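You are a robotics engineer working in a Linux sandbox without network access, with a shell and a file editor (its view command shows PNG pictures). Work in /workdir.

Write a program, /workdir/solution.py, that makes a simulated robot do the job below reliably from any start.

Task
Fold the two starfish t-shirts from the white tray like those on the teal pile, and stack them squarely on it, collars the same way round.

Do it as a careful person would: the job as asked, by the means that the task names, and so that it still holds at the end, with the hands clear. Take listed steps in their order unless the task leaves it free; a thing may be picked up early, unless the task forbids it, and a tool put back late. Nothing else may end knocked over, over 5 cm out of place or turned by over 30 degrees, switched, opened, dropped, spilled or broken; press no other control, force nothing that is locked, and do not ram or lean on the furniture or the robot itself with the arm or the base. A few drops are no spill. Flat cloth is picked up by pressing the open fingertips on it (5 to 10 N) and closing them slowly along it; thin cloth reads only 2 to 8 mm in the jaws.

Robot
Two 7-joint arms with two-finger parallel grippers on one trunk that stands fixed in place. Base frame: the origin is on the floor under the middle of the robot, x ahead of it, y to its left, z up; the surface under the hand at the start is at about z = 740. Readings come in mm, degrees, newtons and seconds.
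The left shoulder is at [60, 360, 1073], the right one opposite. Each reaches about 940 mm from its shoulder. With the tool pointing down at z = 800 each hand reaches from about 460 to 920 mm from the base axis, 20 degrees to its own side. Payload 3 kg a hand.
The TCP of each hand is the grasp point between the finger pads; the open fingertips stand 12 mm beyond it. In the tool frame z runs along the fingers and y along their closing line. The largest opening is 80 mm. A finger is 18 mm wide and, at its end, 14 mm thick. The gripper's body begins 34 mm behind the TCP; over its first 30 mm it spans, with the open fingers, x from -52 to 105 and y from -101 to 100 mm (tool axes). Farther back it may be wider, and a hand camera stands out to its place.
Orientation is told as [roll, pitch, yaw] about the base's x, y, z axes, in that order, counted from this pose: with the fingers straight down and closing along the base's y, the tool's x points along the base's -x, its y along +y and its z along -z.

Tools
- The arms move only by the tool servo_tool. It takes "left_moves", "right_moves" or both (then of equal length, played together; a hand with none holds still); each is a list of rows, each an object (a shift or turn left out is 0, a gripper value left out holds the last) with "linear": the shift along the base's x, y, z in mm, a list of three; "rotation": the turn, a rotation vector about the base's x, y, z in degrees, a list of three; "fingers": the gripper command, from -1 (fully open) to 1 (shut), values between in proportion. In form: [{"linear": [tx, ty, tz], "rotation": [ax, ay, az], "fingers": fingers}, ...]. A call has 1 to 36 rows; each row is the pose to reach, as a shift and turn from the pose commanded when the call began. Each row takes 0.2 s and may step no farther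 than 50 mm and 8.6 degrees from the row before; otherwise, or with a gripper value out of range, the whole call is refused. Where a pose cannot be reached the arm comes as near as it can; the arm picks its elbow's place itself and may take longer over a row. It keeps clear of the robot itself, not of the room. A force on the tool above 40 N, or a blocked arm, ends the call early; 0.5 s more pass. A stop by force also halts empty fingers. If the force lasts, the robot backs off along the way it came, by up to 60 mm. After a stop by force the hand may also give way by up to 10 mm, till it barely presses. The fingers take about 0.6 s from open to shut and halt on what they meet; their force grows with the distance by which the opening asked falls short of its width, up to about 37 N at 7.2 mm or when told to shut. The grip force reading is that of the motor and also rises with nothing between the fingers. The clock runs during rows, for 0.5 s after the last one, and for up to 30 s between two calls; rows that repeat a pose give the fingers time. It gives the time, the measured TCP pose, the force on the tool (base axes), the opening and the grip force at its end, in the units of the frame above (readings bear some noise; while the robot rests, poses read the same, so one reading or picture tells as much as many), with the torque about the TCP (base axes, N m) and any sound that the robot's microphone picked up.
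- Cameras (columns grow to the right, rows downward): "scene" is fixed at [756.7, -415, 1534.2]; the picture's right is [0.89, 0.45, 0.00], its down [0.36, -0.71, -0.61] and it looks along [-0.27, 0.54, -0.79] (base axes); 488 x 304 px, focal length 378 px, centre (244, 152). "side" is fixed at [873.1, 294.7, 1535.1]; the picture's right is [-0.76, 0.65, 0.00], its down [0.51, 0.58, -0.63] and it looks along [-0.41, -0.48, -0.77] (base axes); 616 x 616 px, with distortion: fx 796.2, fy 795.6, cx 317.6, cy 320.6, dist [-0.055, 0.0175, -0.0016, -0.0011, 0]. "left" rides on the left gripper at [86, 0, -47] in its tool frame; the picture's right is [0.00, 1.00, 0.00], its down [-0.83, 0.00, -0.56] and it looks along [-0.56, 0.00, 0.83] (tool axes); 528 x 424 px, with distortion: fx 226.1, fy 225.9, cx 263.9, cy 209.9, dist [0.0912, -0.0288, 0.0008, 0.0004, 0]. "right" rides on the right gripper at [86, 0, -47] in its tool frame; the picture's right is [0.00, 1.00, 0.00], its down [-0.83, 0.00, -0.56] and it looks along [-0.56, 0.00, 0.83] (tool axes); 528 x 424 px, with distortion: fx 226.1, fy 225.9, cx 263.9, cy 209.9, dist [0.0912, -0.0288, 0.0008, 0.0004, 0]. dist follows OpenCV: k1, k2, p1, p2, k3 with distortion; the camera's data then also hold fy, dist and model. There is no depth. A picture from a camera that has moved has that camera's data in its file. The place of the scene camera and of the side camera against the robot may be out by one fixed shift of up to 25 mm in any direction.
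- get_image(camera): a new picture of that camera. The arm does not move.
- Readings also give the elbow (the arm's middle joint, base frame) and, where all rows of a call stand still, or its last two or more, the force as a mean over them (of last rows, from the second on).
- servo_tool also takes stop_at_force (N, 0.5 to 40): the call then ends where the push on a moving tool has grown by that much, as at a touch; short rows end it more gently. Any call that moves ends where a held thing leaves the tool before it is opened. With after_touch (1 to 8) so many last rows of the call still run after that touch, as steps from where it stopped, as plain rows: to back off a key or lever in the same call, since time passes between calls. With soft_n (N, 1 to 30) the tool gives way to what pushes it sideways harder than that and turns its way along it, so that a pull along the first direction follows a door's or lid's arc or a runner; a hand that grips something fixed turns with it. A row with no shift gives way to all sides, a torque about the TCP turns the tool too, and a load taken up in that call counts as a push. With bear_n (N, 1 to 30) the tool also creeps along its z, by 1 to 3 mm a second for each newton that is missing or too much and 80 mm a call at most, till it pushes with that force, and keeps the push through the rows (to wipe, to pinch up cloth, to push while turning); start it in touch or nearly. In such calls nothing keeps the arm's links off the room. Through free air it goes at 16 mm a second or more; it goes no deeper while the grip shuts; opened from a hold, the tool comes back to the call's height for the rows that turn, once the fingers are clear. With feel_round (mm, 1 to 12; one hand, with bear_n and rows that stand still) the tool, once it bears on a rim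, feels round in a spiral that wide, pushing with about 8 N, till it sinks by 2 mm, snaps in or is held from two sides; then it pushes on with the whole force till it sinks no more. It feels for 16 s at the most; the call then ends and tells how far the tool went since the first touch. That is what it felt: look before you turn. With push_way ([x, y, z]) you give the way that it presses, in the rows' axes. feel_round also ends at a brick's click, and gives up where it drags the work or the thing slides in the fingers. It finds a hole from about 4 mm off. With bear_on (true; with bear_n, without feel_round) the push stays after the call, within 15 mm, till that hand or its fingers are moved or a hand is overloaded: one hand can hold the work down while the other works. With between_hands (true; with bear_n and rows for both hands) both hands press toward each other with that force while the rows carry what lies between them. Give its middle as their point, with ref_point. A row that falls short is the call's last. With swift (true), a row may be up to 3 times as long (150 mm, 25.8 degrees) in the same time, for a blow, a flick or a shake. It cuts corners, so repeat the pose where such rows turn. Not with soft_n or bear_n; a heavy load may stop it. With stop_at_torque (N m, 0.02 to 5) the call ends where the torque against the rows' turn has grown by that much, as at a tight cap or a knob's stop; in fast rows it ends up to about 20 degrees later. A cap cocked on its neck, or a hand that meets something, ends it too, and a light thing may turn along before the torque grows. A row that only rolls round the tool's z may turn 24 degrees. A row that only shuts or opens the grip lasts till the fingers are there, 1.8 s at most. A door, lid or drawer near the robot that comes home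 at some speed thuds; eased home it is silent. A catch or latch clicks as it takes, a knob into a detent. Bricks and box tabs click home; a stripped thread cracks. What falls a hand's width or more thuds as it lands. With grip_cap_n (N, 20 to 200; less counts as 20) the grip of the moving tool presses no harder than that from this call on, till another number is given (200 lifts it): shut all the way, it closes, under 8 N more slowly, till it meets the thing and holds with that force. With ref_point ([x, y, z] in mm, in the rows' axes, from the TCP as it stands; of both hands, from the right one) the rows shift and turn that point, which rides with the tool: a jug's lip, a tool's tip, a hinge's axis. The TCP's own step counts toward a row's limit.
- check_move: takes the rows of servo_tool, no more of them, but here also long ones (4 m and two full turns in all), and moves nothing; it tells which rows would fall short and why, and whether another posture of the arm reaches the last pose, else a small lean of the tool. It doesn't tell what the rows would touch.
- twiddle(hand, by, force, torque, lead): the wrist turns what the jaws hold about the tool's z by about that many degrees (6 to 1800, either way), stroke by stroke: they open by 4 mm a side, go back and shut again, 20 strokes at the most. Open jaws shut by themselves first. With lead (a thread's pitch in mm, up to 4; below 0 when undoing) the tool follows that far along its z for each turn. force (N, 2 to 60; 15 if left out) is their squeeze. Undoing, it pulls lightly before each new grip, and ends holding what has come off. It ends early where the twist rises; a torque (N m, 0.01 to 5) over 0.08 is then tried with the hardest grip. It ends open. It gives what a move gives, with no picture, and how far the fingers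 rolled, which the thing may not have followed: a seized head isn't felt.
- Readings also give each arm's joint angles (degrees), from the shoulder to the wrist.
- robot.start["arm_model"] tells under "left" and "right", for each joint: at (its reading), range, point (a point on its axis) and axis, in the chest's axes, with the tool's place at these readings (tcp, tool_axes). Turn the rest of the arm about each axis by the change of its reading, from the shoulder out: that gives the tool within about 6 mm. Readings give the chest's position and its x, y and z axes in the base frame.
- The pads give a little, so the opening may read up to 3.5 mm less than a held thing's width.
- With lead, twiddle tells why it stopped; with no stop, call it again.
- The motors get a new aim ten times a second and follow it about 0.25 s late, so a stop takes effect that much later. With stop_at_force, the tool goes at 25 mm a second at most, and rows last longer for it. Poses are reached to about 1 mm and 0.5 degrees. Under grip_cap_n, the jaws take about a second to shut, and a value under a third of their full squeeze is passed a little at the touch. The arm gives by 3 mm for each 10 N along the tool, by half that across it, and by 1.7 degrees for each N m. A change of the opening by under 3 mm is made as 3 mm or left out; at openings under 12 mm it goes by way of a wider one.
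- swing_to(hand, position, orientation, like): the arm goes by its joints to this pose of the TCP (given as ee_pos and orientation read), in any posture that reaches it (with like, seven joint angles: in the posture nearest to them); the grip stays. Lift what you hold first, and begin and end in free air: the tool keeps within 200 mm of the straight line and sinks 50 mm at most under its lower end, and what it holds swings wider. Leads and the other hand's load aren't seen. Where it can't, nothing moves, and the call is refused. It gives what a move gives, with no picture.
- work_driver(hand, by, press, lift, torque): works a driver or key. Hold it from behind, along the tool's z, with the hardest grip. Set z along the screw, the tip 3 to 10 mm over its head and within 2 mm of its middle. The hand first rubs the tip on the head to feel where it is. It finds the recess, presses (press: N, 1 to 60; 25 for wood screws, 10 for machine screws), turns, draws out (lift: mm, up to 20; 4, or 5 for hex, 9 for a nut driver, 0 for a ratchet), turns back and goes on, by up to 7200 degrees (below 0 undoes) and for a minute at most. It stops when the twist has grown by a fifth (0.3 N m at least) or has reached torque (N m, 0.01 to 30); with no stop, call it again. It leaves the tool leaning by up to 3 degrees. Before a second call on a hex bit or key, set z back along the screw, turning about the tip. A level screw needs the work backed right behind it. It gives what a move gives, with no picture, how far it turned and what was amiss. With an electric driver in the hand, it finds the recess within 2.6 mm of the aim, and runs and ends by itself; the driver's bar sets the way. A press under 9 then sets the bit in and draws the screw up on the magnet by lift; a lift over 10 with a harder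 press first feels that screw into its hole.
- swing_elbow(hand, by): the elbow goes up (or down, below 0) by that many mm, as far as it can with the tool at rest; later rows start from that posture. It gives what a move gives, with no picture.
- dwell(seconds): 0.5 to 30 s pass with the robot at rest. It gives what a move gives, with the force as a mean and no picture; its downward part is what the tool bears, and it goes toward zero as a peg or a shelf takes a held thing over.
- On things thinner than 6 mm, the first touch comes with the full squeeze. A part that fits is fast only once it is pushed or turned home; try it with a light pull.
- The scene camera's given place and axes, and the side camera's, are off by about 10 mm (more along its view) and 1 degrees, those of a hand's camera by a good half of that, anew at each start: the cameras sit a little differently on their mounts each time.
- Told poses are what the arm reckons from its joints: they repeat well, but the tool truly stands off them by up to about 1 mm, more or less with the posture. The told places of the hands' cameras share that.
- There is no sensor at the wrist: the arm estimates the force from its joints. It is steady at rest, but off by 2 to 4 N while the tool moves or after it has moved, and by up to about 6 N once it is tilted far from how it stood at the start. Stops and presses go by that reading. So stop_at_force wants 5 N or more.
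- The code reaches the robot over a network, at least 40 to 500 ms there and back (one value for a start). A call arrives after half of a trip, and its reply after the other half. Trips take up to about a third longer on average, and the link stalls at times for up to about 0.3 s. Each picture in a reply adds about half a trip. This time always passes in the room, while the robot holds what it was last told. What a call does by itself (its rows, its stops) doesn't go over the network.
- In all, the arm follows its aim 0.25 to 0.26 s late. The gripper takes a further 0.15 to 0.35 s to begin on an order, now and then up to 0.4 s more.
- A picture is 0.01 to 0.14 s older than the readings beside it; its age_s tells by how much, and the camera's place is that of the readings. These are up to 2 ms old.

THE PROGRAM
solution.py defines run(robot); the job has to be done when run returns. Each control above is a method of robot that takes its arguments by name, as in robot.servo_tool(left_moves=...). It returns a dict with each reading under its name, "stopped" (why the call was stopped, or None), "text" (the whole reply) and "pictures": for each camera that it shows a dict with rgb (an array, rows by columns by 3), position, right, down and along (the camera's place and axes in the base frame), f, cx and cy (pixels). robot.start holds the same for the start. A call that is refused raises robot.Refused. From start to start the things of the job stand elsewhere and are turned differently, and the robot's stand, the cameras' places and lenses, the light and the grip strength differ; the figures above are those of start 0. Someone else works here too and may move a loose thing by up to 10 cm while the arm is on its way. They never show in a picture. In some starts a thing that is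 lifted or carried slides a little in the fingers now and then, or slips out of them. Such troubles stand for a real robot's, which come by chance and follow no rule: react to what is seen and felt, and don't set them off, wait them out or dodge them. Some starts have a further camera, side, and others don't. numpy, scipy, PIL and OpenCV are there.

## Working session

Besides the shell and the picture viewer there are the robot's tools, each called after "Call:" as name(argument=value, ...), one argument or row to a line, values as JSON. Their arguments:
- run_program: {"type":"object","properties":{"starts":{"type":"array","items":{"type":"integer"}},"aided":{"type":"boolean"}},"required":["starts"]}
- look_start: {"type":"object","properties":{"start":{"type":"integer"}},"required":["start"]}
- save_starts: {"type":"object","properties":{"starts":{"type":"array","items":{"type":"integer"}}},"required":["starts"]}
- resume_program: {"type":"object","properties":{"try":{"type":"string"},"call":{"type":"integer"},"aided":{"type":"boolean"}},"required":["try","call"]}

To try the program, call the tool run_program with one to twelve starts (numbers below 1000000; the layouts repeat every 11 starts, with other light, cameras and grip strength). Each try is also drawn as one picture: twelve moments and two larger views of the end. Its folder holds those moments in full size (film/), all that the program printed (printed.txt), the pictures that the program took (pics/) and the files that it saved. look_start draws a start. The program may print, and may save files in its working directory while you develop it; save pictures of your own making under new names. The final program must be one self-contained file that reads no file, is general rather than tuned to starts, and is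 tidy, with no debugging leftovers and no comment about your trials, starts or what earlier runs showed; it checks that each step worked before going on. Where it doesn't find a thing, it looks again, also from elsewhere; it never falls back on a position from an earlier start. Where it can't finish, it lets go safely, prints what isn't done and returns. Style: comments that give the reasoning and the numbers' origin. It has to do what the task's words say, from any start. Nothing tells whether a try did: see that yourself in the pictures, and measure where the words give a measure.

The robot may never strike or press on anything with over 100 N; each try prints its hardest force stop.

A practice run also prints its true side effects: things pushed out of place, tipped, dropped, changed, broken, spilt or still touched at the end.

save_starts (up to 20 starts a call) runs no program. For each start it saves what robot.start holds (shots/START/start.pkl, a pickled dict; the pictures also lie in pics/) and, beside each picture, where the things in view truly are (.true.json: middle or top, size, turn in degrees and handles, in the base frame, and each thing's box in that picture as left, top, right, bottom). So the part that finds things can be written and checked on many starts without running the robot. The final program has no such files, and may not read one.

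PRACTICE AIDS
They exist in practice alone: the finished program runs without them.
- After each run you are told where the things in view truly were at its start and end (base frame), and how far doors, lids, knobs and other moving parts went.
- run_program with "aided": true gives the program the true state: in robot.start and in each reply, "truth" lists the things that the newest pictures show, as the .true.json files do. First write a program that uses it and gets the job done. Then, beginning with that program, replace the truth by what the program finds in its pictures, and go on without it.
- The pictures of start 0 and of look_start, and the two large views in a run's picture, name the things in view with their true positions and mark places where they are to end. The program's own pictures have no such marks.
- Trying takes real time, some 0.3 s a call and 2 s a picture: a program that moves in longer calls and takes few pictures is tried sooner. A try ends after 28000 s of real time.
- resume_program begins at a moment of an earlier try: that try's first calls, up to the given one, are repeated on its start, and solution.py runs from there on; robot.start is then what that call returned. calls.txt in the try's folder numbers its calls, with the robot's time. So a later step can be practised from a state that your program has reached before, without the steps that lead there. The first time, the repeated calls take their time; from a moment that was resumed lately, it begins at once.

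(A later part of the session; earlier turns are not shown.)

```bash
cd /workdir; cat src/p2.py src/p3.py
```

```text
# ---------------------------------------------------------------- the shirt's pattern

# Half the outline of a shirt lying flat, as (across, up from the hem): hem, armpit, cuff,
# sleeve tip, top of the sleeve, neck and collar.
HALF_OUTLINE = np.array([(147, 0), (147, 228), (184, 220), (231, 297), (165, 339), (57, 380), (46, 389), (15, 384)], float)
OUTLINE = np.vstack([HALF_OUTLINE, HALF_OUTLINE[::-1] * (-1, 1)])
CENTRE, STARFISH = np.array([0.0, 210.0]), np.array([0.0, 245.0])
# Where the left ones are pinched: 15 mm inside, so that both panels come between the fingers.
PINCH_AT = {"shoulder": (110, 344), "hem": (132, 16), "sleeve": (210, 291)}
EDGE_POINTS = np.vstack([np.linspace(a, b, int(distance(a, b) / 6) + 1, endpoint=False)
                         for a, b in zip(OUTLINE, np.roll(OUTLINE, -1, 0))])


def landmark(name, side):
    return np.array(PINCH_AT[name], float) * (side, 1)


class Fold:
    """A straight crease in the pattern: what lies beyond it is turned over."""

    def __init__(self, angle=0.0, offset=400.0):  # by default, no crease
        self.angle, self.offset, self.normal = angle, offset, way(angle)

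    def beyond(self, points):
        return (points - CENTRE) @ self.normal - self.offset

    def apply(self, points):
        return points - 2 * np.maximum(self.beyond(points), 0)[..., None] * self.normal

    def parts(self):
        """Outlines of the part that stays and of the part that is turned over."""
        over = self.beyond(EDGE_POINTS) > 0
        return EDGE_POINTS[~over], self.apply(EDGE_POINTS[over])


def drawn(polygons, middle, cell, size):
    image = np.zeros((size, size), np.uint8)
    for polygon in polygons:
        if len(polygon) > 2:
            corners = ((polygon - middle) / cell + (size - 1) / 2)[:, ::-1]
            cv2.fillPoly(image, [np.rint(corners * 16).astype(np.int32)], 1, shift=4)
    return image


def grid(cell, size):
    return (np.moveaxis(np.indices((size, size)), 0, -1) - (size - 1) / 2) * cell


class Lie:
    """How a shirt lies: the pattern in a frame, with at most one crease."""

    def __init__(self, patch, frame, fold):
        self.patch, self.frame, self.fold = patch, frame, fold
        model = drawn(fold.parts(), CENTRE, 5, 132) > 0
        # Drawing widens the model by half a cell, so the silhouette is widened alike.
        real = patch.depth(frame.world(CENTRE + grid(5, 132))) > -2.5
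        self.overlap = (model & real).sum() / max((model | real).sum(), patch.area / 25)

    def refined(self):
        """The best fit near this one."""
        def lie(x):
            frame = Frame(x[:2] - Frame((0, 0), x[2]).world(CENTRE), x[2])
            return Lie(self.patch, frame, Fold(*x[3:]))

        start = [*self.frame.world(CENTRE), self.frame.angle]
        if self.fold.beyond(OUTLINE).max() > 0:
            start += [self.fold.angle, self.fold.offset]
        return lie(climb(lambda x: lie(x).overlap, start, (10, 10, 4, 4, 10)[:len(start)]))

    def place(self, point):
        return self.frame.world(self.fold.apply(np.asarray(point, float)))

    def stray(self, around, radius):
        """How far the real outline strays from the pattern's around a point of the pattern."""
        near = EDGE_POINTS[np.linalg.norm(EDGE_POINTS - around, axis=1) < radius]
        return np.percentile(np.abs(self.patch.depth(self.place(near))), 80)

    def exposure(self, name, side):
        """2 if this corner lies free, 1 if it is on the outline but overlaps the rest, else 0."""
        point = landmark(name, side)
        # A shoulder will do with its sleeve tucked in, so it is judged toward the neck.
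        if self.stray(point - (20 * side, 0) if name == "shoulder" else point, 42) > 14:
            return 0
        other = self.fold.parts()[int(self.fold.beyond(point) < 0)].astype(np.float32)
        overlaps = len(other) > 2 and cv2.pointPolygonTest(other, tuple(self.fold.apply(point)), True) > -12
        return 1 if overlaps else 2

    def print_up(self):
        """Whether the part that isn't turned over lies print up."""
        near = np.linalg.norm(self.patch.print_points - self.place(STARFISH), axis=1) < 90
        showing = near.sum() * CELL ** 2 > 150
        return showing != (self.fold.beyond(STARFISH) > 0)


class Matcher:
    """Finds how a shirt lies by comparing its silhouette with every once-folded pattern."""

    def __init__(self):
        # Creases that turn over more than half are the same shapes seen from the other side.
        folds = [Fold(a, o) for a in range(0, 360, 6) for o in range(0, 250, 14)]
        self.folds = [Fold()] + [f for f in folds if f.beyond(OUTLINE).max() > 25]
        self.middles = [CENTRE + grid(10, 66)[drawn(f.parts(), CENTRE, 10, 66) > 0].mean(0) for f in self.folds]
        self.shapes = np.array([drawn(f.parts(), m, 10, 60).ravel() for f, m in zip(self.folds, self.middles)], np.float32)

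    def match(self, patch):
        # With the centroids laid together, only the turn and the crease are left to try.
        angles = np.arange(0, 360, 5)
        real = np.array([patch.depth(Frame(patch.middle, a).world(grid(10, 60))).ravel() > -5 for a in angles], np.float32)
        common = self.shapes @ real.T
        overlap = common / (self.shapes.sum(1)[:, None] + real.sum(1) - common)
        lies = []
        for _ in range(6):
            k, a = np.unravel_index(overlap.argmax(), overlap.shape)
            origin = patch.middle - Frame((0, 0), angles[a]).world(self.middles[k])
            lies.append(Lie(patch, Frame(origin, angles[a]), self.folds[k]).refined())
            overlap[:, np.abs(wrap(angles - angles[a])) < 18] = 0
        return max(lies, key=lambda lie: lie.overlap)


# ---------------------------------------------------------------- the arms

SHOULDER = {"left": np.array([60.0, 360.0, 1073.0]), "right": np.array([60.0, -360.0, 1073.0])}
STRAIGHT_DOWN = Rotation.from_matrix(np.diag([-1.0, 1.0, -1.0]))
CAMERA = np.array([86.0, 0.0, -47.0])  # in the tool frame
BRISK, SWIFT = 45, 110  # mm a row; the limits are 50, and 150 for swift rows
HOVER = TABLE + 95


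def pose(point, z, yaw, tilt=(0, 0)):
    """A hand's pose as one vector. The tilt points where the fingertips lean; its length is the angle."""
    return np.array([*point, z, yaw, *tilt], float)


def at_height(stance, z):
    """A stance is a dict with the pose of one hand or of both."""
    return {hand: pose(p[:2], z, p[3], p[4:]) for hand, p in stance.items()}


def abreast(left, right, z, line, splay=0):
    """Both hands on a line that heads from the right one to the left one.

    The jaws close across the line, the cameras face outward, and the bodies lean apart by splay.
    """
    return {"left": pose(left, z, line - 180, -splay * way(line)), "right": pose(right, z, line, splay * way(line))}


def spanning(middle, span, z, line=90, splay=0):
    return abreast(middle + span / 2 * way(line), middle - span / 2 * way(line), z, line, splay)


def line_of(left, right):
    return 90 + wrap(heading(left - right) - 90)


def leaning(tilt):
    return Rotation.from_rotvec([tilt[1], -tilt[0], 0], degrees=True)


def attitude(p):
    return leaning(p[4:]) * Rotation.from_euler("z", p[3], degrees=True) * STRAIGHT_DOWN


def camera_over(spot, height, yaw):
    """The pose that holds the right hand's camera over a spot, looking down but for 12 degrees."""
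    shoulder = SHOULDER["right"][:2]
    spot = shoulder + min(distance(spot, shoulder), 660) * unit(spot - shoulder)  # the arm's reach up there
    p = pose(spot, TABLE + height, yaw, -22 * way(yaw))
    p[:3] -= attitude(p).apply(CAMERA)
    return p


def bearing(hand, point):
    return heading(point[:2] - SHOULDER[hand][:2])


def in_roll_range(hand, point, yaw, period=360):
    """The like yaw nearest to the middle of the last joint's range, so that no move winds it up."""
    middle = bearing(hand, point) + (-45 if hand == "left" else 45)
    return middle + wrap(yaw - middle, period)


def flange_and_wrist(hand, position, tilt):
    """From the arm's model: the last joint is 207 mm behind the TCP, the wrist 88 mm beside it."""
    angle = np.radians(np.linalg.norm(tilt))
    fingers = np.array([*np.sin(angle) * unit(tilt), -np.cos(angle)])
    flange = position - 207 * fingers
    outward = flange - SHOULDER[hand]
    return flange, flange - 88 * unit(outward - (outward @ fingers) * fingers)


def within_reach(hand, p):
    """The pose, leaned just enough to bring the wrist 240 to 702 mm from the shoulder."""
    def span(tilt):
        return distance(flange_and_wrist(hand, p[:3], tilt)[1], SHOULDER[hand])

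    tilt, step = p[4:], way(bearing(hand, p)) * (1 if span(p[4:]) > 400 else -1)
    for _ in range(70):
        if 240 <= span(tilt) <= 702:
            break
        tilt = tilt + step
    return pose(p[:2], p[2], p[3], tilt)


def balls(hand, p):
    """Centres and radii of balls that cover an arm with its elbow up (links of 327 and 393 mm)."""
    shoulder = SHOULDER[hand]
    flange, wrist = flange_and_wrist(hand, p[:3], p[4:])
    span, ahead = min(distance(wrist, shoulder), 719), unit(wrist - shoulder)
    foot = (327 ** 2 - 393 ** 2 + span ** 2) / (2 * span)
    elbow = shoulder + foot * ahead + np.sqrt(max(327 ** 2 - foot ** 2, 0)) * unit((0, 0, 1) - ahead[2] * ahead)
    axle = 45 * unit(np.cross(flange - p[:3], flange - wrist))
    tool = p[:3] + attitude(p).apply([(0, 0, -120), (0, -70, -65), (0, 70, -65), (-20, 0, -70), (82, 0, -55)])
    links = [(shoulder, elbow, 85), (elbow, wrist, 75), (wrist - axle, wrist + axle, 70), (flange, tool[0], 55),
             (tool[1], tool[2], 35), (tool[3], tool[4], 32), (p[:3], tool[0], 22)]
    return np.vstack([np.linspace(a, b, 9) for a, b, _ in links]), np.repeat([r for _, _, r in links], 9)


def clearance(rows):
    """The least distance between the two arms over these rows."""
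    arms = [(balls("left", row["left"]), balls("right", row["right"])) for row in rows]
    return min((cdist(a, b) - a_radii[:, None] - b_radii).min() for (a, a_radii), (b, b_radii) in arms)


class Arms:
    """Moves the hands through stances and checks that they got there."""

    def __init__(self, robot):
        self.robot = robot
        self.shut = set()
        self.read(robot.start)

    def read(self, reply):
        self.reply, self.stance = reply, {}
        for hand in HANDS:
            position = np.array(reply[hand + "_ee_pos"], float)
            turn = Rotation.from_euler("xyz", reply[hand + "_orientation"], degrees=True)
            fingers = turn.apply((0, 0, -1))
            tilt = np.degrees(np.arccos(np.clip(-fingers[2], -1, 1))) * unit(fingers[:2])
            yaw = heading((leaning(tilt).inv() * turn).apply((1, 0, 0)))
            self.stance[hand] = pose(position[:2], position[2], in_roll_range(hand, position, yaw), tilt)

    def holds(self, hand):
        return hand in self.shut and self.reply[hand + "_finger_gap"] > 0.7  # empty jaws read 0, cloth 2 or more

    def plan(self, stances, step):
        """Rows for both hands, from where they are through the stances."""
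        turn = max(8, step / 5.5)
        now, rows = self.stance, []
        for stance in stances:
            goal = {**now, **stance}
            count = int(max(distance(now[h][:3], goal[h][:3]) for h in HANDS) / step) + 1
            while True:
                leg = [{h: within_reach(h, now[h] + t * (goal[h] - now[h])) for h in HANDS}
                       for t in np.linspace(0, 1, count + 1)]
                steepest = max((attitude(b[h]) * attitude(a[h]).inv()).magnitude()
                               for a, b in zip(leg, leg[1:]) for h in HANDS)
                if np.degrees(steepest) < turn or count > 60:
                    break
                count = max(count + 1, int(count * np.degrees(steepest) / turn))
            rows, now = rows + leg[1:], goal
        return rows

    def moves(self, rows, hands):
        """Rows in servo_tool's form."""
        def move(here, there):
            turn = attitude(there) * attitude(here).inv()
            return {"linear": (there - here)[:3].tolist(), "rotation": turn.as_rotvec(degrees=True).tolist()}

        return {h + "_moves": [move(self.stance[h], row[h]) for row in rows] for h in hands}

    def call(self, moves, **options):
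        """One servo call. True if it ended at the force that it was to stop at."""
        try:
            self.read(self.robot.servo_tool(**moves, **options))
        except self.robot.Refused as refusal:
            raise Setback(f"a move was refused: {refusal}")
        stopped = self.reply["stopped"]
        if stopped and not ("stop_at_force" in options and "as much as was asked" in stopped):
            raise Setback(stopped)
        for hand in self.shut:
            if not self.holds(hand):
                raise Setback(f"the {hand} hand is empty")
        return bool(stopped)

    def move(self, *stances, step=BRISK, gaps=None, **options):
        """Go through the stances. Gaps, by hand, are set on the way."""
        hands = [h for h in HANDS if any(h in stance for stance in stances)]
        rows = self.plan(stances, step)
        if step > BRISK:
            options["swift"] = True
        for first in range(0, len(rows), 36):
            part = rows[first:first + 36]
            moves = self.moves(part, hands)
            for hand, gap in (gaps or {}).items():
                moves[hand + "_moves"][0]["fingers"] = 1 - gap / 40
            if self.call(moves, **options):
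                return
            if max(distance(self.stance[h][:3], part[-1][h][:3]) for h in hands) > 20:
                raise Setback("a hand fell short of its aim")

    def route(self, goal, aside):
        """Stances to the goal that keep the arms apart: together if they can, else in turn."""
        singly = [{hand: p} for hand, p in goal.items()]
        routes = [[goal], singly, singly[::-1]]
        routes += [[{h: aside[h] for h in hands}] + route for hands in (["right"], ["left"], HANDS) for route in routes]
        # Where they stand close at either end, no route can do better than that.
        wanted = min(60, clearance([self.stance, self.plan([goal], SWIFT)[-1]]) - 3)
        found = []
        for route in routes:
            found.append(clearance(self.plan(route, BRISK)))
            if found[-1] > wanted:
                break
        return routes[int(np.argmax(found))]

    def can(self, stances):
        """Whether both the model of the arms and the robot itself allow this path."""
        rows = self.plan(stances, SWIFT)[:36]
        if clearance(rows) < 0:
            return False
        try:
            return "every row is in reach" in self.robot.check_move(**self.moves(rows, HANDS))["text"]
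        except self.robot.Refused:
            return False

    def grip(self, hands, still_rows=0, **options):
        """Shut the jaws in place. Rows that stand still first give bear_n the time to press."""
        self.shut |= set(hands)
        self.call({h + "_moves": [{}] * still_rows + [{"fingers": 1}] for h in hands}, **options)

    def release(self, hands, gap):
        self.shut -= set(hands)
        self.call({h + "_moves": [{"fingers": 1 - gap / 40}] for h in hands})

    def shifted(self, hands, shift):
        return {h: self.stance[h] + (*shift, 0, 0, 0) for h in hands}
```

```bash
cd /workdir; cat src/p4.py; cat dev/trace.py dev/w1.py dev/build.sh
```

```text
# ---------------------------------------------------------------- the job

WORK_X = 510.0  # a shirt centred here has hem and collar within both arms' reach
HALF_WIDTH = 87.0  # of a folded shirt: those on the pile measure 180 by 199
LOOK_HEIGHT = 480.0  # from here a hand camera sees a whole open shirt past its fingers
HEAP_AREA = 30000.0  # a crumpled shirt covers 20000 mm2, an open one 123000
TRAILER = 130.0  # a packet drawn by its folded edge turns about a point this far behind the pinch


def require(condition, trouble):
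    if not condition:
        raise Setback(trouble)


class Lay:
    """A shirt is lifted by two points till it hangs free, pulled straight, and trailed onto the table.

    depth is how far it hangs; the hands end at the far side (toward 1) or at the near side (-1).
    """

    def __init__(self, depth, toward, y):
        self.depth, self.top = depth, TABLE + depth + 25
        self.start = np.array([WORK_X - toward * (depth / 2 + 50), y])
        self.end = np.array([WORK_X + toward * (depth / 2 - 35), y])

    def rise(self, left, right, splay=0):
        """High up, the arms cross unless the hands stand side by side, so they turn while still low."""
        middle, line = (left + right) / 2, line_of(left, right)
        return [spanning(middle[:2] + t ** 1.5 * (self.start - middle[:2]), distance(left, right),
                         middle[2] + t * (self.top - middle[2]), line + min(t / 0.55, 1) * (90 - line), splay * min(2 - 2 * t, 1))
                for t in (0, 0.1, 0.25, 0.4, 0.55, 0.75, 1)]

    def descent(self, span):
        """Down first, till the low edge touches, then along about as fast as the cloth is paid out."""
        return [spanning(self.start + along * (self.end - self.start), span, TABLE + 25 + up * self.depth)
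                for along, up in ((0.08, 0.79), (0.46, 0.33), (0.84, 0.07), (1, 0))]


class Job:
    def __init__(self, robot):
        self.robot, self.arms, self.matcher = robot, Arms(robot), Matcher()
        self.camera_shift = np.zeros(2)
        self.edge, self.work = 150.0, np.array([WORK_X, -120.0])  # until the table has been seen
        self.tray_home = self.pile = self.pile_in_top = None
        self.stacked = []
        self.shakes = 0

    # ---- getting about and looking

    @property
    def aside(self):
        """Where each hand waits, out of the other's way."""
        return {"left": pose((410, self.work[1] + 330), 975, -45), "right": pose((520, self.work[1] - 340), 1020, 60)}

    def travel(self, goal, gap=None):
        """Through free air; a hand that has no goal goes aside."""
        route = self.arms.route({**self.aside, **goal}, self.aside)
        self.arms.move(*route, step=SWIFT, gaps=dict.fromkeys(goal, gap))

    def picture(self):
        picture = dict(self.robot.get_image(camera="right")["pictures"]["right"])
        for name in ("position", "right", "down", "along"):
            picture[name] = np.array(picture[name], float)
        picture["position"] -= self.camera_shift @ [picture["right"], picture["down"]]
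        return picture

    def look(self, spot, height=LOOK_HEIGHT, yaw=0):
        self.travel({"right": camera_over(np.array(spot), height, yaw)}, gap=80)
        return self.picture()

    def search(self, what, spot, detect, height=LOOK_HEIGHT):
        """Look for a thing where it should be, then all over the table."""
        for place in [spot] + [(x, y) for x in (480, 700) for y in (-150, -500, -850)]:
            found = detect(self.look(place, height))
            if found is not None:
                return found
            height = LOOK_HEIGHT
        raise Stuck(f"the {what} can't be found")

    def find(self, colour, spot, plane, height=LOOK_HEIGHT, convex=False):
        """A garment's patch, seen whole and from above."""
        def detect(picture):
            return TopView(picture, plane).patch(colour, self.edge + 150, convex)  # the blue gift tray lies beyond

        patch = self.search(f"{colour} shirt", spot, detect, height)
        if patch.cut_off or distance(patch.middle, spot) > height / 3:
            patch = self.search(f"{colour} shirt", patch.middle, detect, height)
        return patch

    def find_packet(self, colour, spot, plane):
        return Packet(self.find(colour, spot, plane, plane - TABLE + 310, convex=True))

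    def tray_in(self, picture):
        tray = TopView(picture, TRAY_RIM).tray(self.edge + 100)
        return tray and Frame(tray.origin, wrap(tray.angle + 45, 180) - 45)  # it is only ever turned to the right

    def survey(self):
        """Find the table's edge, choose the place to work, and correct the camera's given place."""
        self.edge = self.search("table's edge", self.work, lambda picture: TopView(picture, TABLE).table_edge())
        # An open shirt is 460 wide. Where that is too far right for the left arm, it laps onto the wooden table.
        y = min(self.edge - 245, -120)
        self.work = np.array([WORK_X, y if y > -240 else self.edge - 165])
        # The camera's error turns with the hand and the tray doesn't, so two views tell them apart.
        spot = self.search("tray", self.work, self.tray_in).origin
        pictures = [self.look(spot, yaw=yaw) for yaw in (150, 0)]
        trays = [self.tray_in(picture) for picture in pictures]
        require(all(trays), "the tray isn't seen from both sides")
        axes = [np.array([picture["right"][:2], picture["down"][:2]]).T for picture in pictures]
        shift = np.linalg.solve(axes[0] - axes[1], trays[0].origin - trays[1].origin)
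        require(np.linalg.norm(shift) < 22, "the tray moved between two views")
        self.camera_shift += shift

    # ---- handling

    def let_go(self):
        """Set down whatever is held, open both hands, and lift them above everything on the table."""
        arms = self.arms
        held = {h: p for h, p in arms.stance.items() if arms.holds(h) and p[2] > HOVER}
        arms.shut.clear()
        steps = [lambda: arms.move(at_height(held, HOVER))] * bool(held) + [
            lambda: arms.release(HANDS, 40),
            lambda: arms.move({h: pose(p[:2], max(p[2], TABLE + 170), p[3], p[4:]) for h, p in arms.stance.items()})]
        for step in steps:
            try:
                step()
            except Setback as trouble:
                print("While letting go:", trouble)

    def persist(self, tries, step, *arguments):
        """Do a step, and do it again after a setback."""
        for _ in range(tries):
            try:
                return step(*arguments)
            except Setback as trouble:
                print("Setback:", trouble)
                self.let_go()
        raise Stuck(f"{tries} tries to {step.__name__.replace('_', ' ')} failed")

    def pinch(self, stance, gap=30, thickness=8):
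        """From above the stance: press the open fingertips on the cloth with 7 N, and shut them."""
        self.arms.move(at_height(stance, TABLE + 12 + thickness), gaps=dict.fromkeys(stance, gap))
        self.arms.grip(stance, still_rows=4 if thickness < 10 else 6, bear_n=7)

    def pinch_and_follow(self, paths, gap=30, thickness=8):
        """Of these two-handed paths, take the first that the arms can follow. False if there is none."""
        for path in paths:
            above = at_height(path[0], HOVER)
            if self.arms.can(self.arms.route(above, self.aside) + path):
                self.travel(above, gap)
                self.pinch(above, gap, thickness)
                self.arms.move(*path[1:])
                return True
        return False

    def put_down(self, hands, gap, *shifts):
        self.arms.release(hands, gap)
        self.arms.move(*[self.arms.shifted(hands, shift) for shift in shifts])

    # ---- the tray

    def slide_tray(self, away):
        """Slide the tray by its right wall to the far side of the table, or back to where it stood."""
        def hand(frame):
            return {"right": pose(frame.world((2 - TRAY_SIZE[0] / 2, 95)), TRAY_RIM - 13, frame.angle)}

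        parked = Frame((885, self.edge - 470), -90)
        tray = self.search("tray", self.work if away else parked.origin, self.tray_in)
        home = self.tray_home or tray
        # The lane leads round the shirt that lies beside the tray, and keeps off the pile.
        lane = [home, Frame((home.origin[0], self.edge - 450), home.angle), Frame((660, self.edge - 500), -45), parked]
        lane = lane if away else lane[::-1]
        passed = np.argmin([distance(frame.origin, tray.origin) for frame in lane[:-1]])
        self.travel(at_height(hand(tray), TABLE + 160), gap=44)
        self.arms.move(hand(tray))
        self.arms.grip(["right"])
        self.tray_home = home
        self.arms.move(*[hand(frame) for frame in lane[passed + 1:]])
        self.put_down(["right"], 40, (0, 0, 130))
        tray, goal = self.search("tray", lane[-1].origin, self.tray_in), lane[-1]
        require(distance(tray.origin, goal.origin) < 28 and abs(tray.angle - goal.angle) < 10, "the tray isn't where it was slid")

    # ---- opening a shirt out

    def draw_out(self, colour, spot):
        """Lift a heap by a thin grab at its top, and lay it down as a rope with its low end to the left."""
        patch = self.find(colour, spot, TABLE + 50)
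        spot = patch.inset(patch.middle + 25 * way(140 * self.shakes), patch.depth(patch.points).max() - 10)
        # Far out the hand leans, which would bring a camera on its near side down to the tray's rim.
        yaw = bearing("right", spot) + 180 * (distance(spot, SHOULDER["right"][:2]) > 760)
        above = {"right": pose(spot, TABLE + 170, yaw)}
        self.travel(above, gap=40)
        for z in (85, 62, 40) if patch.area < HEAP_AREA else ():  # a heap stands about 100 mm high
            self.arms.move(at_height(above, TABLE + z))
            try:
                self.arms.grip(["right"])
                break
            except Setback:
                self.arms.release(["right"], 40)
        else:
            self.pinch(above, thickness=14)
        path = [pose(spot + 0.25 * (self.work - spot), TABLE + 330, 0.7 * yaw)]
        path += [pose(self.work + (0, y), TABLE + z, 45) for y, z in ((130, 490), (100, 340), (-50, 160), (-230, 55))]
        self.arms.move(*[{"right": p} for p in path])
        self.put_down(["right"], 50, (0, -40, 110))

    def shake_out(self, colour, patch):
        """Hang the shirt by one corner: its lowest point is then another corner, for the other hand."""
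        def above(hand, tip, inward):  # the jaws close along the way inward
            return {hand: pose(tip, HOVER, in_roll_range(hand, tip, heading(inward) - 90, 180))}

        self.shakes += 1  # each shake takes hold somewhere else
        tips = [patch.tip(way(angle)) for angle in range(0, 360, 30)]
        tips = [tip for tip in tips if distance(tip[0], SHOULDER["left"][:2]) < 790 and tip[0][0] > 300]
        if patch.area < HEAP_AREA or not tips:
            self.draw_out(colour, patch.middle)
            tip = self.find(colour, self.work, TABLE + 8).tip(way(90))
        else:
            tip = max(tips, key=lambda tip: distance(tip[0], patch.middle) + 30 * way(140 * self.shakes) @ tip[1])
        stance = above("left", *tip)
        self.travel(stance, gap=30)
        self.pinch(stance, thickness=12)
        # The longest hang, from a hem corner to the far sleeve, is 480 mm. Its end is trailed onto the table.
        spot = self.work - (0, 60)
        path = [pose(spot + (0, y), TABLE + z, -90) for y, z in ((0, 530), (25, 400), (260, 250))]
        self.arms.move(at_height(stance, TABLE + 140), *[{"left": p} for p in path])
        self.arms.move({"right": camera_over(spot - (0, 80), 400, 60)}, step=SWIFT, gaps={"right": 80})
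        tail = TopView(self.picture(), TABLE + 8).patch(colour, spot[1] + 260)
        require(tail is not None, "the hanging shirt's end isn't seen")
        stance = above("right", *tail.tip(way(-90)))
        require(clearance(self.arms.plan([stance], BRISK)) > 20, "the shirt hangs too short for the other hand")
        self.arms.move(stance, step=SWIFT, gaps={"right": 30})
        self.pinch(stance, thickness=12)
        lay = Lay(290, 1, self.work[1] + 30)
        self.arms.move(*lay.rise(*(self.arms.stance[h][:3] for h in HANDS))[2:])
        self.stretch_and_lay(lay, 500)

    def stretch_and_lay(self, lay, longest):
        def span():
            return distance(self.arms.stance["left"][:3], self.arms.stance["right"][:3])

        self.arms.move(spanning(lay.start, max(longest, span()), lay.top), step=4, stop_at_force=5)
        self.arms.move(*lay.descent(span() - 6))
        self.put_down(HANDS, 30, (0, 0, 80))

    def ways_to_hang(self, lie):
        """Pairs of corners for the left and right hand, best first, each with its lay.

        Hung by its shoulders, each in the proper hand, a shirt comes to lie face down with the collar
        away. By its hem it does so too, but the sleeves may tuck in. Hung by one side, it is laid
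        so that the left hand's shoulder comes to the near side, where that hand can take it next.
        """
        proper, y = -1 if lie.print_up() else 1, self.work[1]
        ends = [[((name, side), (name, -side), lay) for name, lay in (("shoulder", Lay(360, 1, y)), ("hem", Lay(380, -1, y)))]
                for side in (proper, -proper)]
        sides = [(*pair, Lay(depth, -side * proper, y + 50)) for top, depth in (("sleeve", 410), ("shoulder", 360))
                 for side in (1, -1) for pair in ((("hem", side), (top, side)), ((top, side), ("hem", side)))]

        def exposure(hang):
            return min(lie.exposure(*corner) for corner in hang[:2])

        return sorted(filter(exposure, ends[0] + sides + ends[1]), key=exposure, reverse=True)

    def hang_and_lay(self, lie):
        """Lay the shirt out anew from two corners. False if no pair can be taken."""
        for *corners, lay in self.ways_to_hang(lie):
            marks = [landmark(*corner) for corner in corners]
            left, right = (np.array([*lie.patch.inset(lie.place(mark), 15), TABLE + 15]) for mark in marks)
            # Beyond these the arms would cross, the hands would lean too far, or they would meet.
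            reach = max(distance(point[:2], SHOULDER[h][:2]) for h, point in zip(HANDS, (left, right)))
            if not -15 < line_of(left, right) < 205 or reach > 830 or distance(left, right) < 150:
                continue
            if self.pinch_and_follow(lay.rise(left, right, splay) for splay in (0, 8, 14)):
                self.stretch_and_lay(lay, distance(*marks) + 50)
                return True
        return False

    def lies_open(self, lie, side):
        return max(lie.stray(landmark(name, side), 60) for name in PINCH_AT) < 14

    def is_ready(self, lie):
        """Whether the shirt lies flat and face down, collar away, where both hands can fold it."""
        return (lie.overlap > 0.94 and self.lies_open(lie, 1) and self.lies_open(lie, -1) and not lie.print_up()
< truncated lines 283-304 >
...ght, gap=30, thickness=8):
        """Pinch two points and carry them over to their ends along flattened half circles."""
        starts, ends = np.array(starts), np.array(ends)
        radii = np.linalg.norm(ends - starts, axis=1) / 2

        def stance(angle, splay):
            t = (1 - np.cos(angle)) / 2
            level = abreast(*(starts + t * (ends - starts)), TABLE + 16 + t * (end_height - 16), line, splay)
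            return {h: level[h] + (0, 0, arch * radius * np.sin(angle), 0, 0, 0) for h, radius in zip(HANDS, radii)}

        angles = np.linspace(0, np.pi, 9 if radii.max() < 140 else 13)
        paths = ([stance(angle, splay) for angle in angles] for splay in splays)
        require(self.pinch_and_follow(paths, gap, thickness), "the hands can't reach this fold")
        # Leaving toward the free edge smooths the flap down, where leaving straight up may lift it.
        onward = 15 * unit((ends - starts).sum(0))
        self.put_down(HANDS, gap, (*onward, 20), (*onward, 85))

    def fold_side(self, frame, patch, side):
        """Turn one side over onto the back, by its hem corner and its sleeve's tip."""
        x, y = (frame.local(patch.points) * (side, 1)).T
        hem = y[np.abs(x - 125) < 8].min()
        corner = np.array([x[np.abs(y - hem - 18) < 5].max() - 13, hem + 16])
        sleeve = frame.local(patch.tip(side * frame.left + 0.3 * frame.along)[0]) * (side, 1)
        # Each is mirrored in the crease, but short by the cloth that the bend and the pinch take up.
        ends = [(2 * HALF_WIDTH - point[0] + slack, point[1]) for point, slack in ((corner, 4), (sleeve, 24))]
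        starts, ends = (frame.world(np.array(points) * (side, 1)) for points in ((corner, sleeve), ends))
        self.fold_over(starts, ends, frame.angle + 180, (8, 14), arch=0.75, end_height=26)

    def fold_in_half(self, frame, patch):
        """Bring the shoulders over to the hem, which turns the print up."""
        x, y = frame.local(patch.points).T
        top, hem = y.max(), np.median([y[np.abs(x - across) < 6].min() for across in (-50, 0, 50)])
        middles = cross_cuts(x, y, (top - 55, hem + 25)).mean(1)
        starts, ends = [], []
        for across in (64, -64):  # the hands' bodies allow no less
            along = y[np.abs(x - middles[0] - across) < 6].max() - 16
            starts.append(frame.world((middles[0] + across, along)))
            # The thick fold takes up cloth; the collar is to end just over the hem.
            ends.append(frame.world((middles[1] + across, hem + top - along + 17)))
        self.fold_over(starts, ends, frame.angle + 90, (14, 17, 20), arch=0.6, end_height=36, gap=38, thickness=14)

    def is_strip(self, frame, patch):
        """Whether both sides are folded in, straight and as far apart as the packet is to be wide."""
        x, y = frame.local(patch.points).T
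        if np.ptp(y) < 365:
            return False
        widths = np.ptp(cross_cuts(x, y, np.linspace(y.min() + 25, y.max() - 50, 16)), axis=1)
        return np.abs(widths - 2 * HALF_WIDTH).max() < 24

    def fold(self, colour, spot):
        """Each fold is chosen from a new look, so one that missed its pinch is simply made again."""
        lie = self.spread(colour, spot)
        patch = lie.patch
        for _ in range(6):
            across = lie.frame.local(patch.points)[:, 0]
            sides = [side for side in (1, -1) if (side * across).max() > 160]
            if sides:  # a pinch draws the whole shirt 10 mm toward it, so the pattern is fitted anew
                lie = Lie(patch, lie.frame, Fold(0, HALF_WIDTH) if sides == [-1] else Fold()).refined()
                crease = np.abs(lie.fold.beyond(np.array([(HALF_WIDTH, 0), (HALF_WIDTH, 360)]))).max()
                require(lie.overlap > 0.93 and self.lies_open(lie, sides[0]) and (sides != [-1] or crease < 22), "a fold went awry")
            else:
                require(self.is_strip(lie.frame, patch), "the sides aren't folded straight")
            try:
                if not sides:
                    return self.fold_in_half(lie.frame, patch)
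                self.fold_side(lie.frame, patch, sides[0])
            except Setback as trouble:
                print("Setback:", trouble)
                self.let_go()
            patch = self.find(colour, self.work, TABLE + 7)
        raise Setback(f"the {colour} shirt doesn't stay in the fingers")

    def is_neat(self, packet):
        """The task allows 25 mm in size and 15 mm sticking out; some of that is kept for the camera."""
        return (packet.printed and packet.fill > 0.915 and packet.overhang < 13
                and abs(packet.width - 180) < 20 and abs(packet.length - 196) < 20)

    # ---- stacking

    def pile_top(self):
        return TABLE + 38 + 22 * len(self.stacked)

    def find_pile(self):
        """The teal shirts' frame. Once they are covered, it goes with the shirt that lies on them."""
        spot = self.pile.origin if self.pile else (450, self.edge - 900)
        if not self.stacked:
            top = self.find_packet("teal", spot, self.pile_top() - 3)
            require(top.printed, "the pile's collar can't be told")
            return top.frame
        top = self.find_packet(self.stacked[-1], spot, self.pile_top() - 3).frame
        return Frame(top.world(self.pile_in_top.origin), top.angle + self.pile_in_top.angle)

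    def draw_onto_pile(self, packet):
        """Pinch the folded edge, draw the packet like a trailer to the pile's collar end, and up over it."""
        def hitch(point, z, course, tilt=12):
            # The fingertips lean back toward the packet, so that its edge leaves them flat.
            return {"right": pose(point, z, course + 90, -tilt * way(course))}

        pile, top = self.pile, self.pile_top()
        course = wrap(packet.frame.angle + 180)
        # The inner finger lands 34 mm inside the edge and the outer one beside it, so all layers are taken.
        start = packet.frame.world((0, 10 - packet.length / 2))
        self.travel(hitch(start, HOVER + 20, course), gap=44)
        self.pinch(hitch(start, HOVER + 20, course), gap=44, thickness=16)
        # It passes the pile's corner with 11 mm to spare, and goes on beyond it as far as the arm reaches.
        axle, corner = start - TRAILER * way(course), pile.world((90, 100))
        passing = heading(corner - axle) + np.degrees(np.arcsin(min(99 / distance(corner, axle), 1)))
        turns = [Frame(corner, passing).world((99, beyond)) for beyond in range(85, -100, -5)]
        turn = next((point for point in turns if distance(point, SHOULDER["right"][:2]) < 815), turns[-1])
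        path = [hitch(axle + TRAILER * way(angle), TABLE + 24, angle) for angle in np.linspace(course, passing, 5)]
        self.arms.move(*path, hitch(turn, TABLE + 24, passing), step=33)
        # The tail comes from the left and lags, so the hand swings out to the right on the way.
        final, last = pile.angle - 180, 13 - packet.length / 2
        climb = ((0, 135, 32, 0.6, 15), (-10, 115, 72, 1, 20), (-16, 50, 72, 1, 20),
                 (-10, -20, 52, 1, 20), (-2, last + 16, 30, 1, 15), (0, last, 25, 1, 12))
        self.arms.move(*[hitch(pile.world((across, along)), top + up, passing + turned * (final - passing), tilt)
                         for across, along, up, turned, tilt in climb], step=25)
        self.put_down(["right"], 45, (*-30 * pile.along, 60), (*-30 * pile.along, 120))

    def fold_and_stack(self, colour):
        packet = Packet(self.find(colour, self.work, TABLE + 16, convex=True))
        spot = packet.frame.origin
        if not self.is_neat(packet):
            self.fold(colour, spot)
            spot = self.work - (95, 0)
        self.pile = self.find_pile()
        packet = self.find_packet(colour, spot, TABLE + 16)
        require(self.is_neat(packet), f"the {colour} shirt isn't folded neatly")
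        self.draw_onto_pile(packet)
        packet = self.find_packet(colour, self.pile.origin, self.pile_top() + 19)
        self.pile_in_top = Frame(packet.frame.local(self.pile.origin), self.pile.angle - packet.frame.angle)
        self.stacked.append(colour)

    def do(self):
        self.persist(3, self.survey)
        self.persist(3, self.slide_tray, True)
        for colour in ("blue", "orange"):  # the one on the table first: it is in the way of the other
            self.persist(5, self.fold_and_stack, colour)
        self.persist(3, self.slide_tray, False)
        self.travel({})


def run(robot):
    job = Job(robot)
    try:
        job.do()
    except (Setback, Stuck) as trouble:
        job.let_go()
        print("Not done:", trouble)


# ======== development only
import sys as _sys, time as _time
LIMIT = 420
def dbg_draw(view, patch=None, lie=None, marks=(), box=(200, 1000, -700, 200), text=''):
    im = np.clip(view.rgb*130, 0, 255).astype(np.uint8)[..., ::-1].copy()
    px = lambda P: np.rint(((np.asarray(P, float) - CORNER)/CELL)[..., ::-1]).astype(np.int32)
    if patch is not None:
        for p in px(patch.points[patch.depth(patch.points) < 2]): im[p[1], p[0]] = (255, 255, 255)
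    if lie is not None:
        for part, c in zip(lie.fold.parts(), ((0, 255, 0), (0, 200, 255))):
            if len(part) > 2: cv2.polylines(im, [px(lie.frame.world(part))], True, c, 1)
        for n in PINCH_AT:
            for s in (1, -1):
                cv2.circle(im, tuple(px(lie.place(landmark(n, s)))), 3, [(0, 0, 255), (0, 200, 255), (0, 255, 0)][lie.exposure(n, s)], -1)
        text += f' {lie.overlap:.3f} up={int(lie.print_up())}'
    if patch is not None: text += f' a={patch.area/1000:.0f}'
    for m in marks: cv2.drawMarker(im, tuple(px(m)), (255, 0, 255), cv2.MARKER_CROSS, 11, 2)
    a, b = px([box[0], box[2]]), px([box[1], box[3]])
    im = im[max(a[1], 0):b[1], max(a[0], 0):b[0]].copy()
    cv2.putText(im, text, (3, 12), 0, .42, (0, 255, 255), 1)
    return im
class _D: n = 0; view = patch = lie = None; marks = []; t = 0; calls = 0; text = ''
def _flush():
    if _D.patch is not None:
        m = _D.patch.middle; x = max(200, min(m[0] - 300, 440)); y = m[1] - 300
        cv2.imwrite(f'v{_D.n:03d}.png', dbg_draw(_D.view, _D.patch, _D.lie, _D.marks, (x, x + 600, y, y + 600), _D.text))
def _who():
    f = _sys._getframe(2); names = []
    while f and len(names) < 2:
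        if f.f_code.co_name not in ('move', 'call', 'travel', 'look', 'search', '<lambda>', 'grip', 'release', 'persist', '_call', '_wrap'): names.append(f.f_code.co_name)
        f = f.f_back
    return '/'.join(names[::-1])
_patch = TopView.patch
def _p(self, colour, *a):
    p = _patch(self, colour, *a)
    if p is not None:
        _D.n += 1; _D.view, _D.patch, _D.lie, _D.marks, _D.text = self, p, None, [], f'{_D.n} t={_D.t:.0f}'; _flush()
        print(f'  VIEW {_D.n} {colour} area={p.area/1000:.0f} at {p.middle.round()} cut={p.cut_off}')
    return p
TopView.patch = _p
_match = Matcher.match
def _m(self, patch):
    l = _match(self, patch); _D.lie = l; _flush()
    print(f'  LIE ov={l.overlap:.3f} up={l.print_up()} at {l.frame.world(CENTRE).round()} ang={l.frame.angle:.0f} fold={l.fold.angle:.0f},{l.fold.offset:.0f}', {n: (l.exposure(n, 1), l.exposure(n, -1)) for n in PINCH_AT})
    return l
Matcher.match = _m
_ready = Job.is_ready
def _r(self, l):
    ok = _ready(self, l)
    if l.overlap > .85: print(f'  FLAT {ok} ov={l.overlap:.3f} off={(l.frame.world(CENTRE) - self.work).round()} ang={l.frame.angle:.0f}', [round(float(l.stray(landmark(n, s), 60))) for s in (1, -1) for n in PINCH_AT])
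    return ok
Job.is_ready = _r
_strip = Job.is_strip
def _f(self, frame, patch):
    x, y = frame.local(patch.points).T
    print('  STRIP', cross_cuts(x, y, np.linspace(y.min() + 25, y.max() - 50, 8)).round().astype(int).tolist(), 'y', round(y.min()), round(y.max()))
    return _strip(self, frame, patch)
Job.is_strip = _f
_open = Job.lies_open
def _o(self, l, side):
    if _sys._getframe(1).f_code.co_name in ('fold',):
        _D.lie = l; _flush(); print(f'  REFIT ov={l.overlap:.3f} at {l.frame.world(CENTRE).round()} ang={l.frame.angle:.0f} crease', (HALF_WIDTH - l.fold.beyond(np.array([(HALF_WIDTH, 0), (HALF_WIDTH, 360)]))).round())
    return _open(self, l, side)
Job.lies_open = _o
_pk = Packet.__init__
def _k(self, patch):
    _pk(self, patch); print(f'  PACKET at {self.frame.origin.round()} ang={self.frame.angle:.1f} {self.width:.0f}x{self.length:.0f} fill={self.fill:.3f} over={self.overhang:.0f} printed={self.printed}')
Packet.__init__ = _k
_tray = Job.tray_in
def _t(self, p):
    t = _tray(self, p); print('  TRAY', t and (t.origin.round(), round(t.angle, 1)), 'shift', self.camera_shift.round(1), 'edge', self.edge, 'work', self.work); return t
Job.tray_in = _t
_can = Arms.can
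def _c(self, st):
    ok = _can(self, st); print('  CAN', ok, round(clearance(self.plan(st, SWIFT))), '' if ok else getattr(_D, 'check', '')); _D.check = ''; return ok
Arms.can = _c
_pinch = Job.pinch
def _pi(self, stance, *a, **k):
    _D.marks += [p[:2] for p in stance.values()]; _flush(); return _pinch(self, stance, *a, **k)
Job.pinch = _pi
class _Spy:
    def __init__(s, r): s.r = r; s.start = r.start; s.Refused = r.Refused; s.t = r.start['time_s']
    def check_move(s, **k):
        rep = s.r.check_move(**k); _D.calls += 1; _D.check = rep['text'][:170]; return rep
    def get_image(s, **k):
        rep = s.r.get_image(**k); _D.calls += 1
        for o in rep.get('truth') or []:
            if 'own_corners' in o and o['centre'][1] < -600: print('  T', o['name'], o['centre'], o['own_corners'], o['neck'], o['top_z'])
            elif 'teal' in o['name'] and o['centre'][2] > 762: print('  T teal', o['centre'], o['yaw'])
        return rep
    def servo_tool(s, **k):
        if _D.t > LIMIT: raise SystemExit('time limit')
        t = _time.time(); rep = s.r.servo_tool(**k); _D.calls += 1; _D.t = rep['time_s']
        hs = [h for h in HANDS if h + '_moves' in k]
        print(f"{_D.calls:3d} {_who():28s} n={len(k[hs[0] + '_moves']):2d} t={_D.t:5.1f} dt={_D.t - s.t:.1f} real={_time.time() - t:.0f}",
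              *[f"|{h[0]} {np.round(rep[h + '_ee_pos']).astype(int).tolist()} F={np.round(rep[h + '_wrist_force']).astype(int).tolist()} g={rep[h + '_finger_gap']}" for h in hs])
        s.t = _D.t
        extra = [l[:200] for l in rep['text'].split('\n') if not any(l.startswith(x) for x in ('time_s', 'left_', 'right_', 'chest', 'left joints', 'right joints')) and 'as much as was asked' not in l and l.strip()]
        if extra: print('     >>', extra)
        return rep
_run = run
def run(robot):
    try: _run(_Spy(robot))
    except SystemExit as e: print(e)
import os as _os
LIMIT = 200
def _do(self):
    self.persist(3, self.survey)
    self.persist(3, self.slide_tray, True)
    self.persist(3, self.fold_and_stack, 'orange' if _os.getcwd()[-2:] in ('23', '25') else 'blue')
Job.do = _do
#!/bin/bash
cd /workdir; cat src/p0.py src/p1.py src/p2.py src/p3.py src/p4.py "$@" > solution.py; python3 -m py_compile solution.py && wc -l solution.py
```

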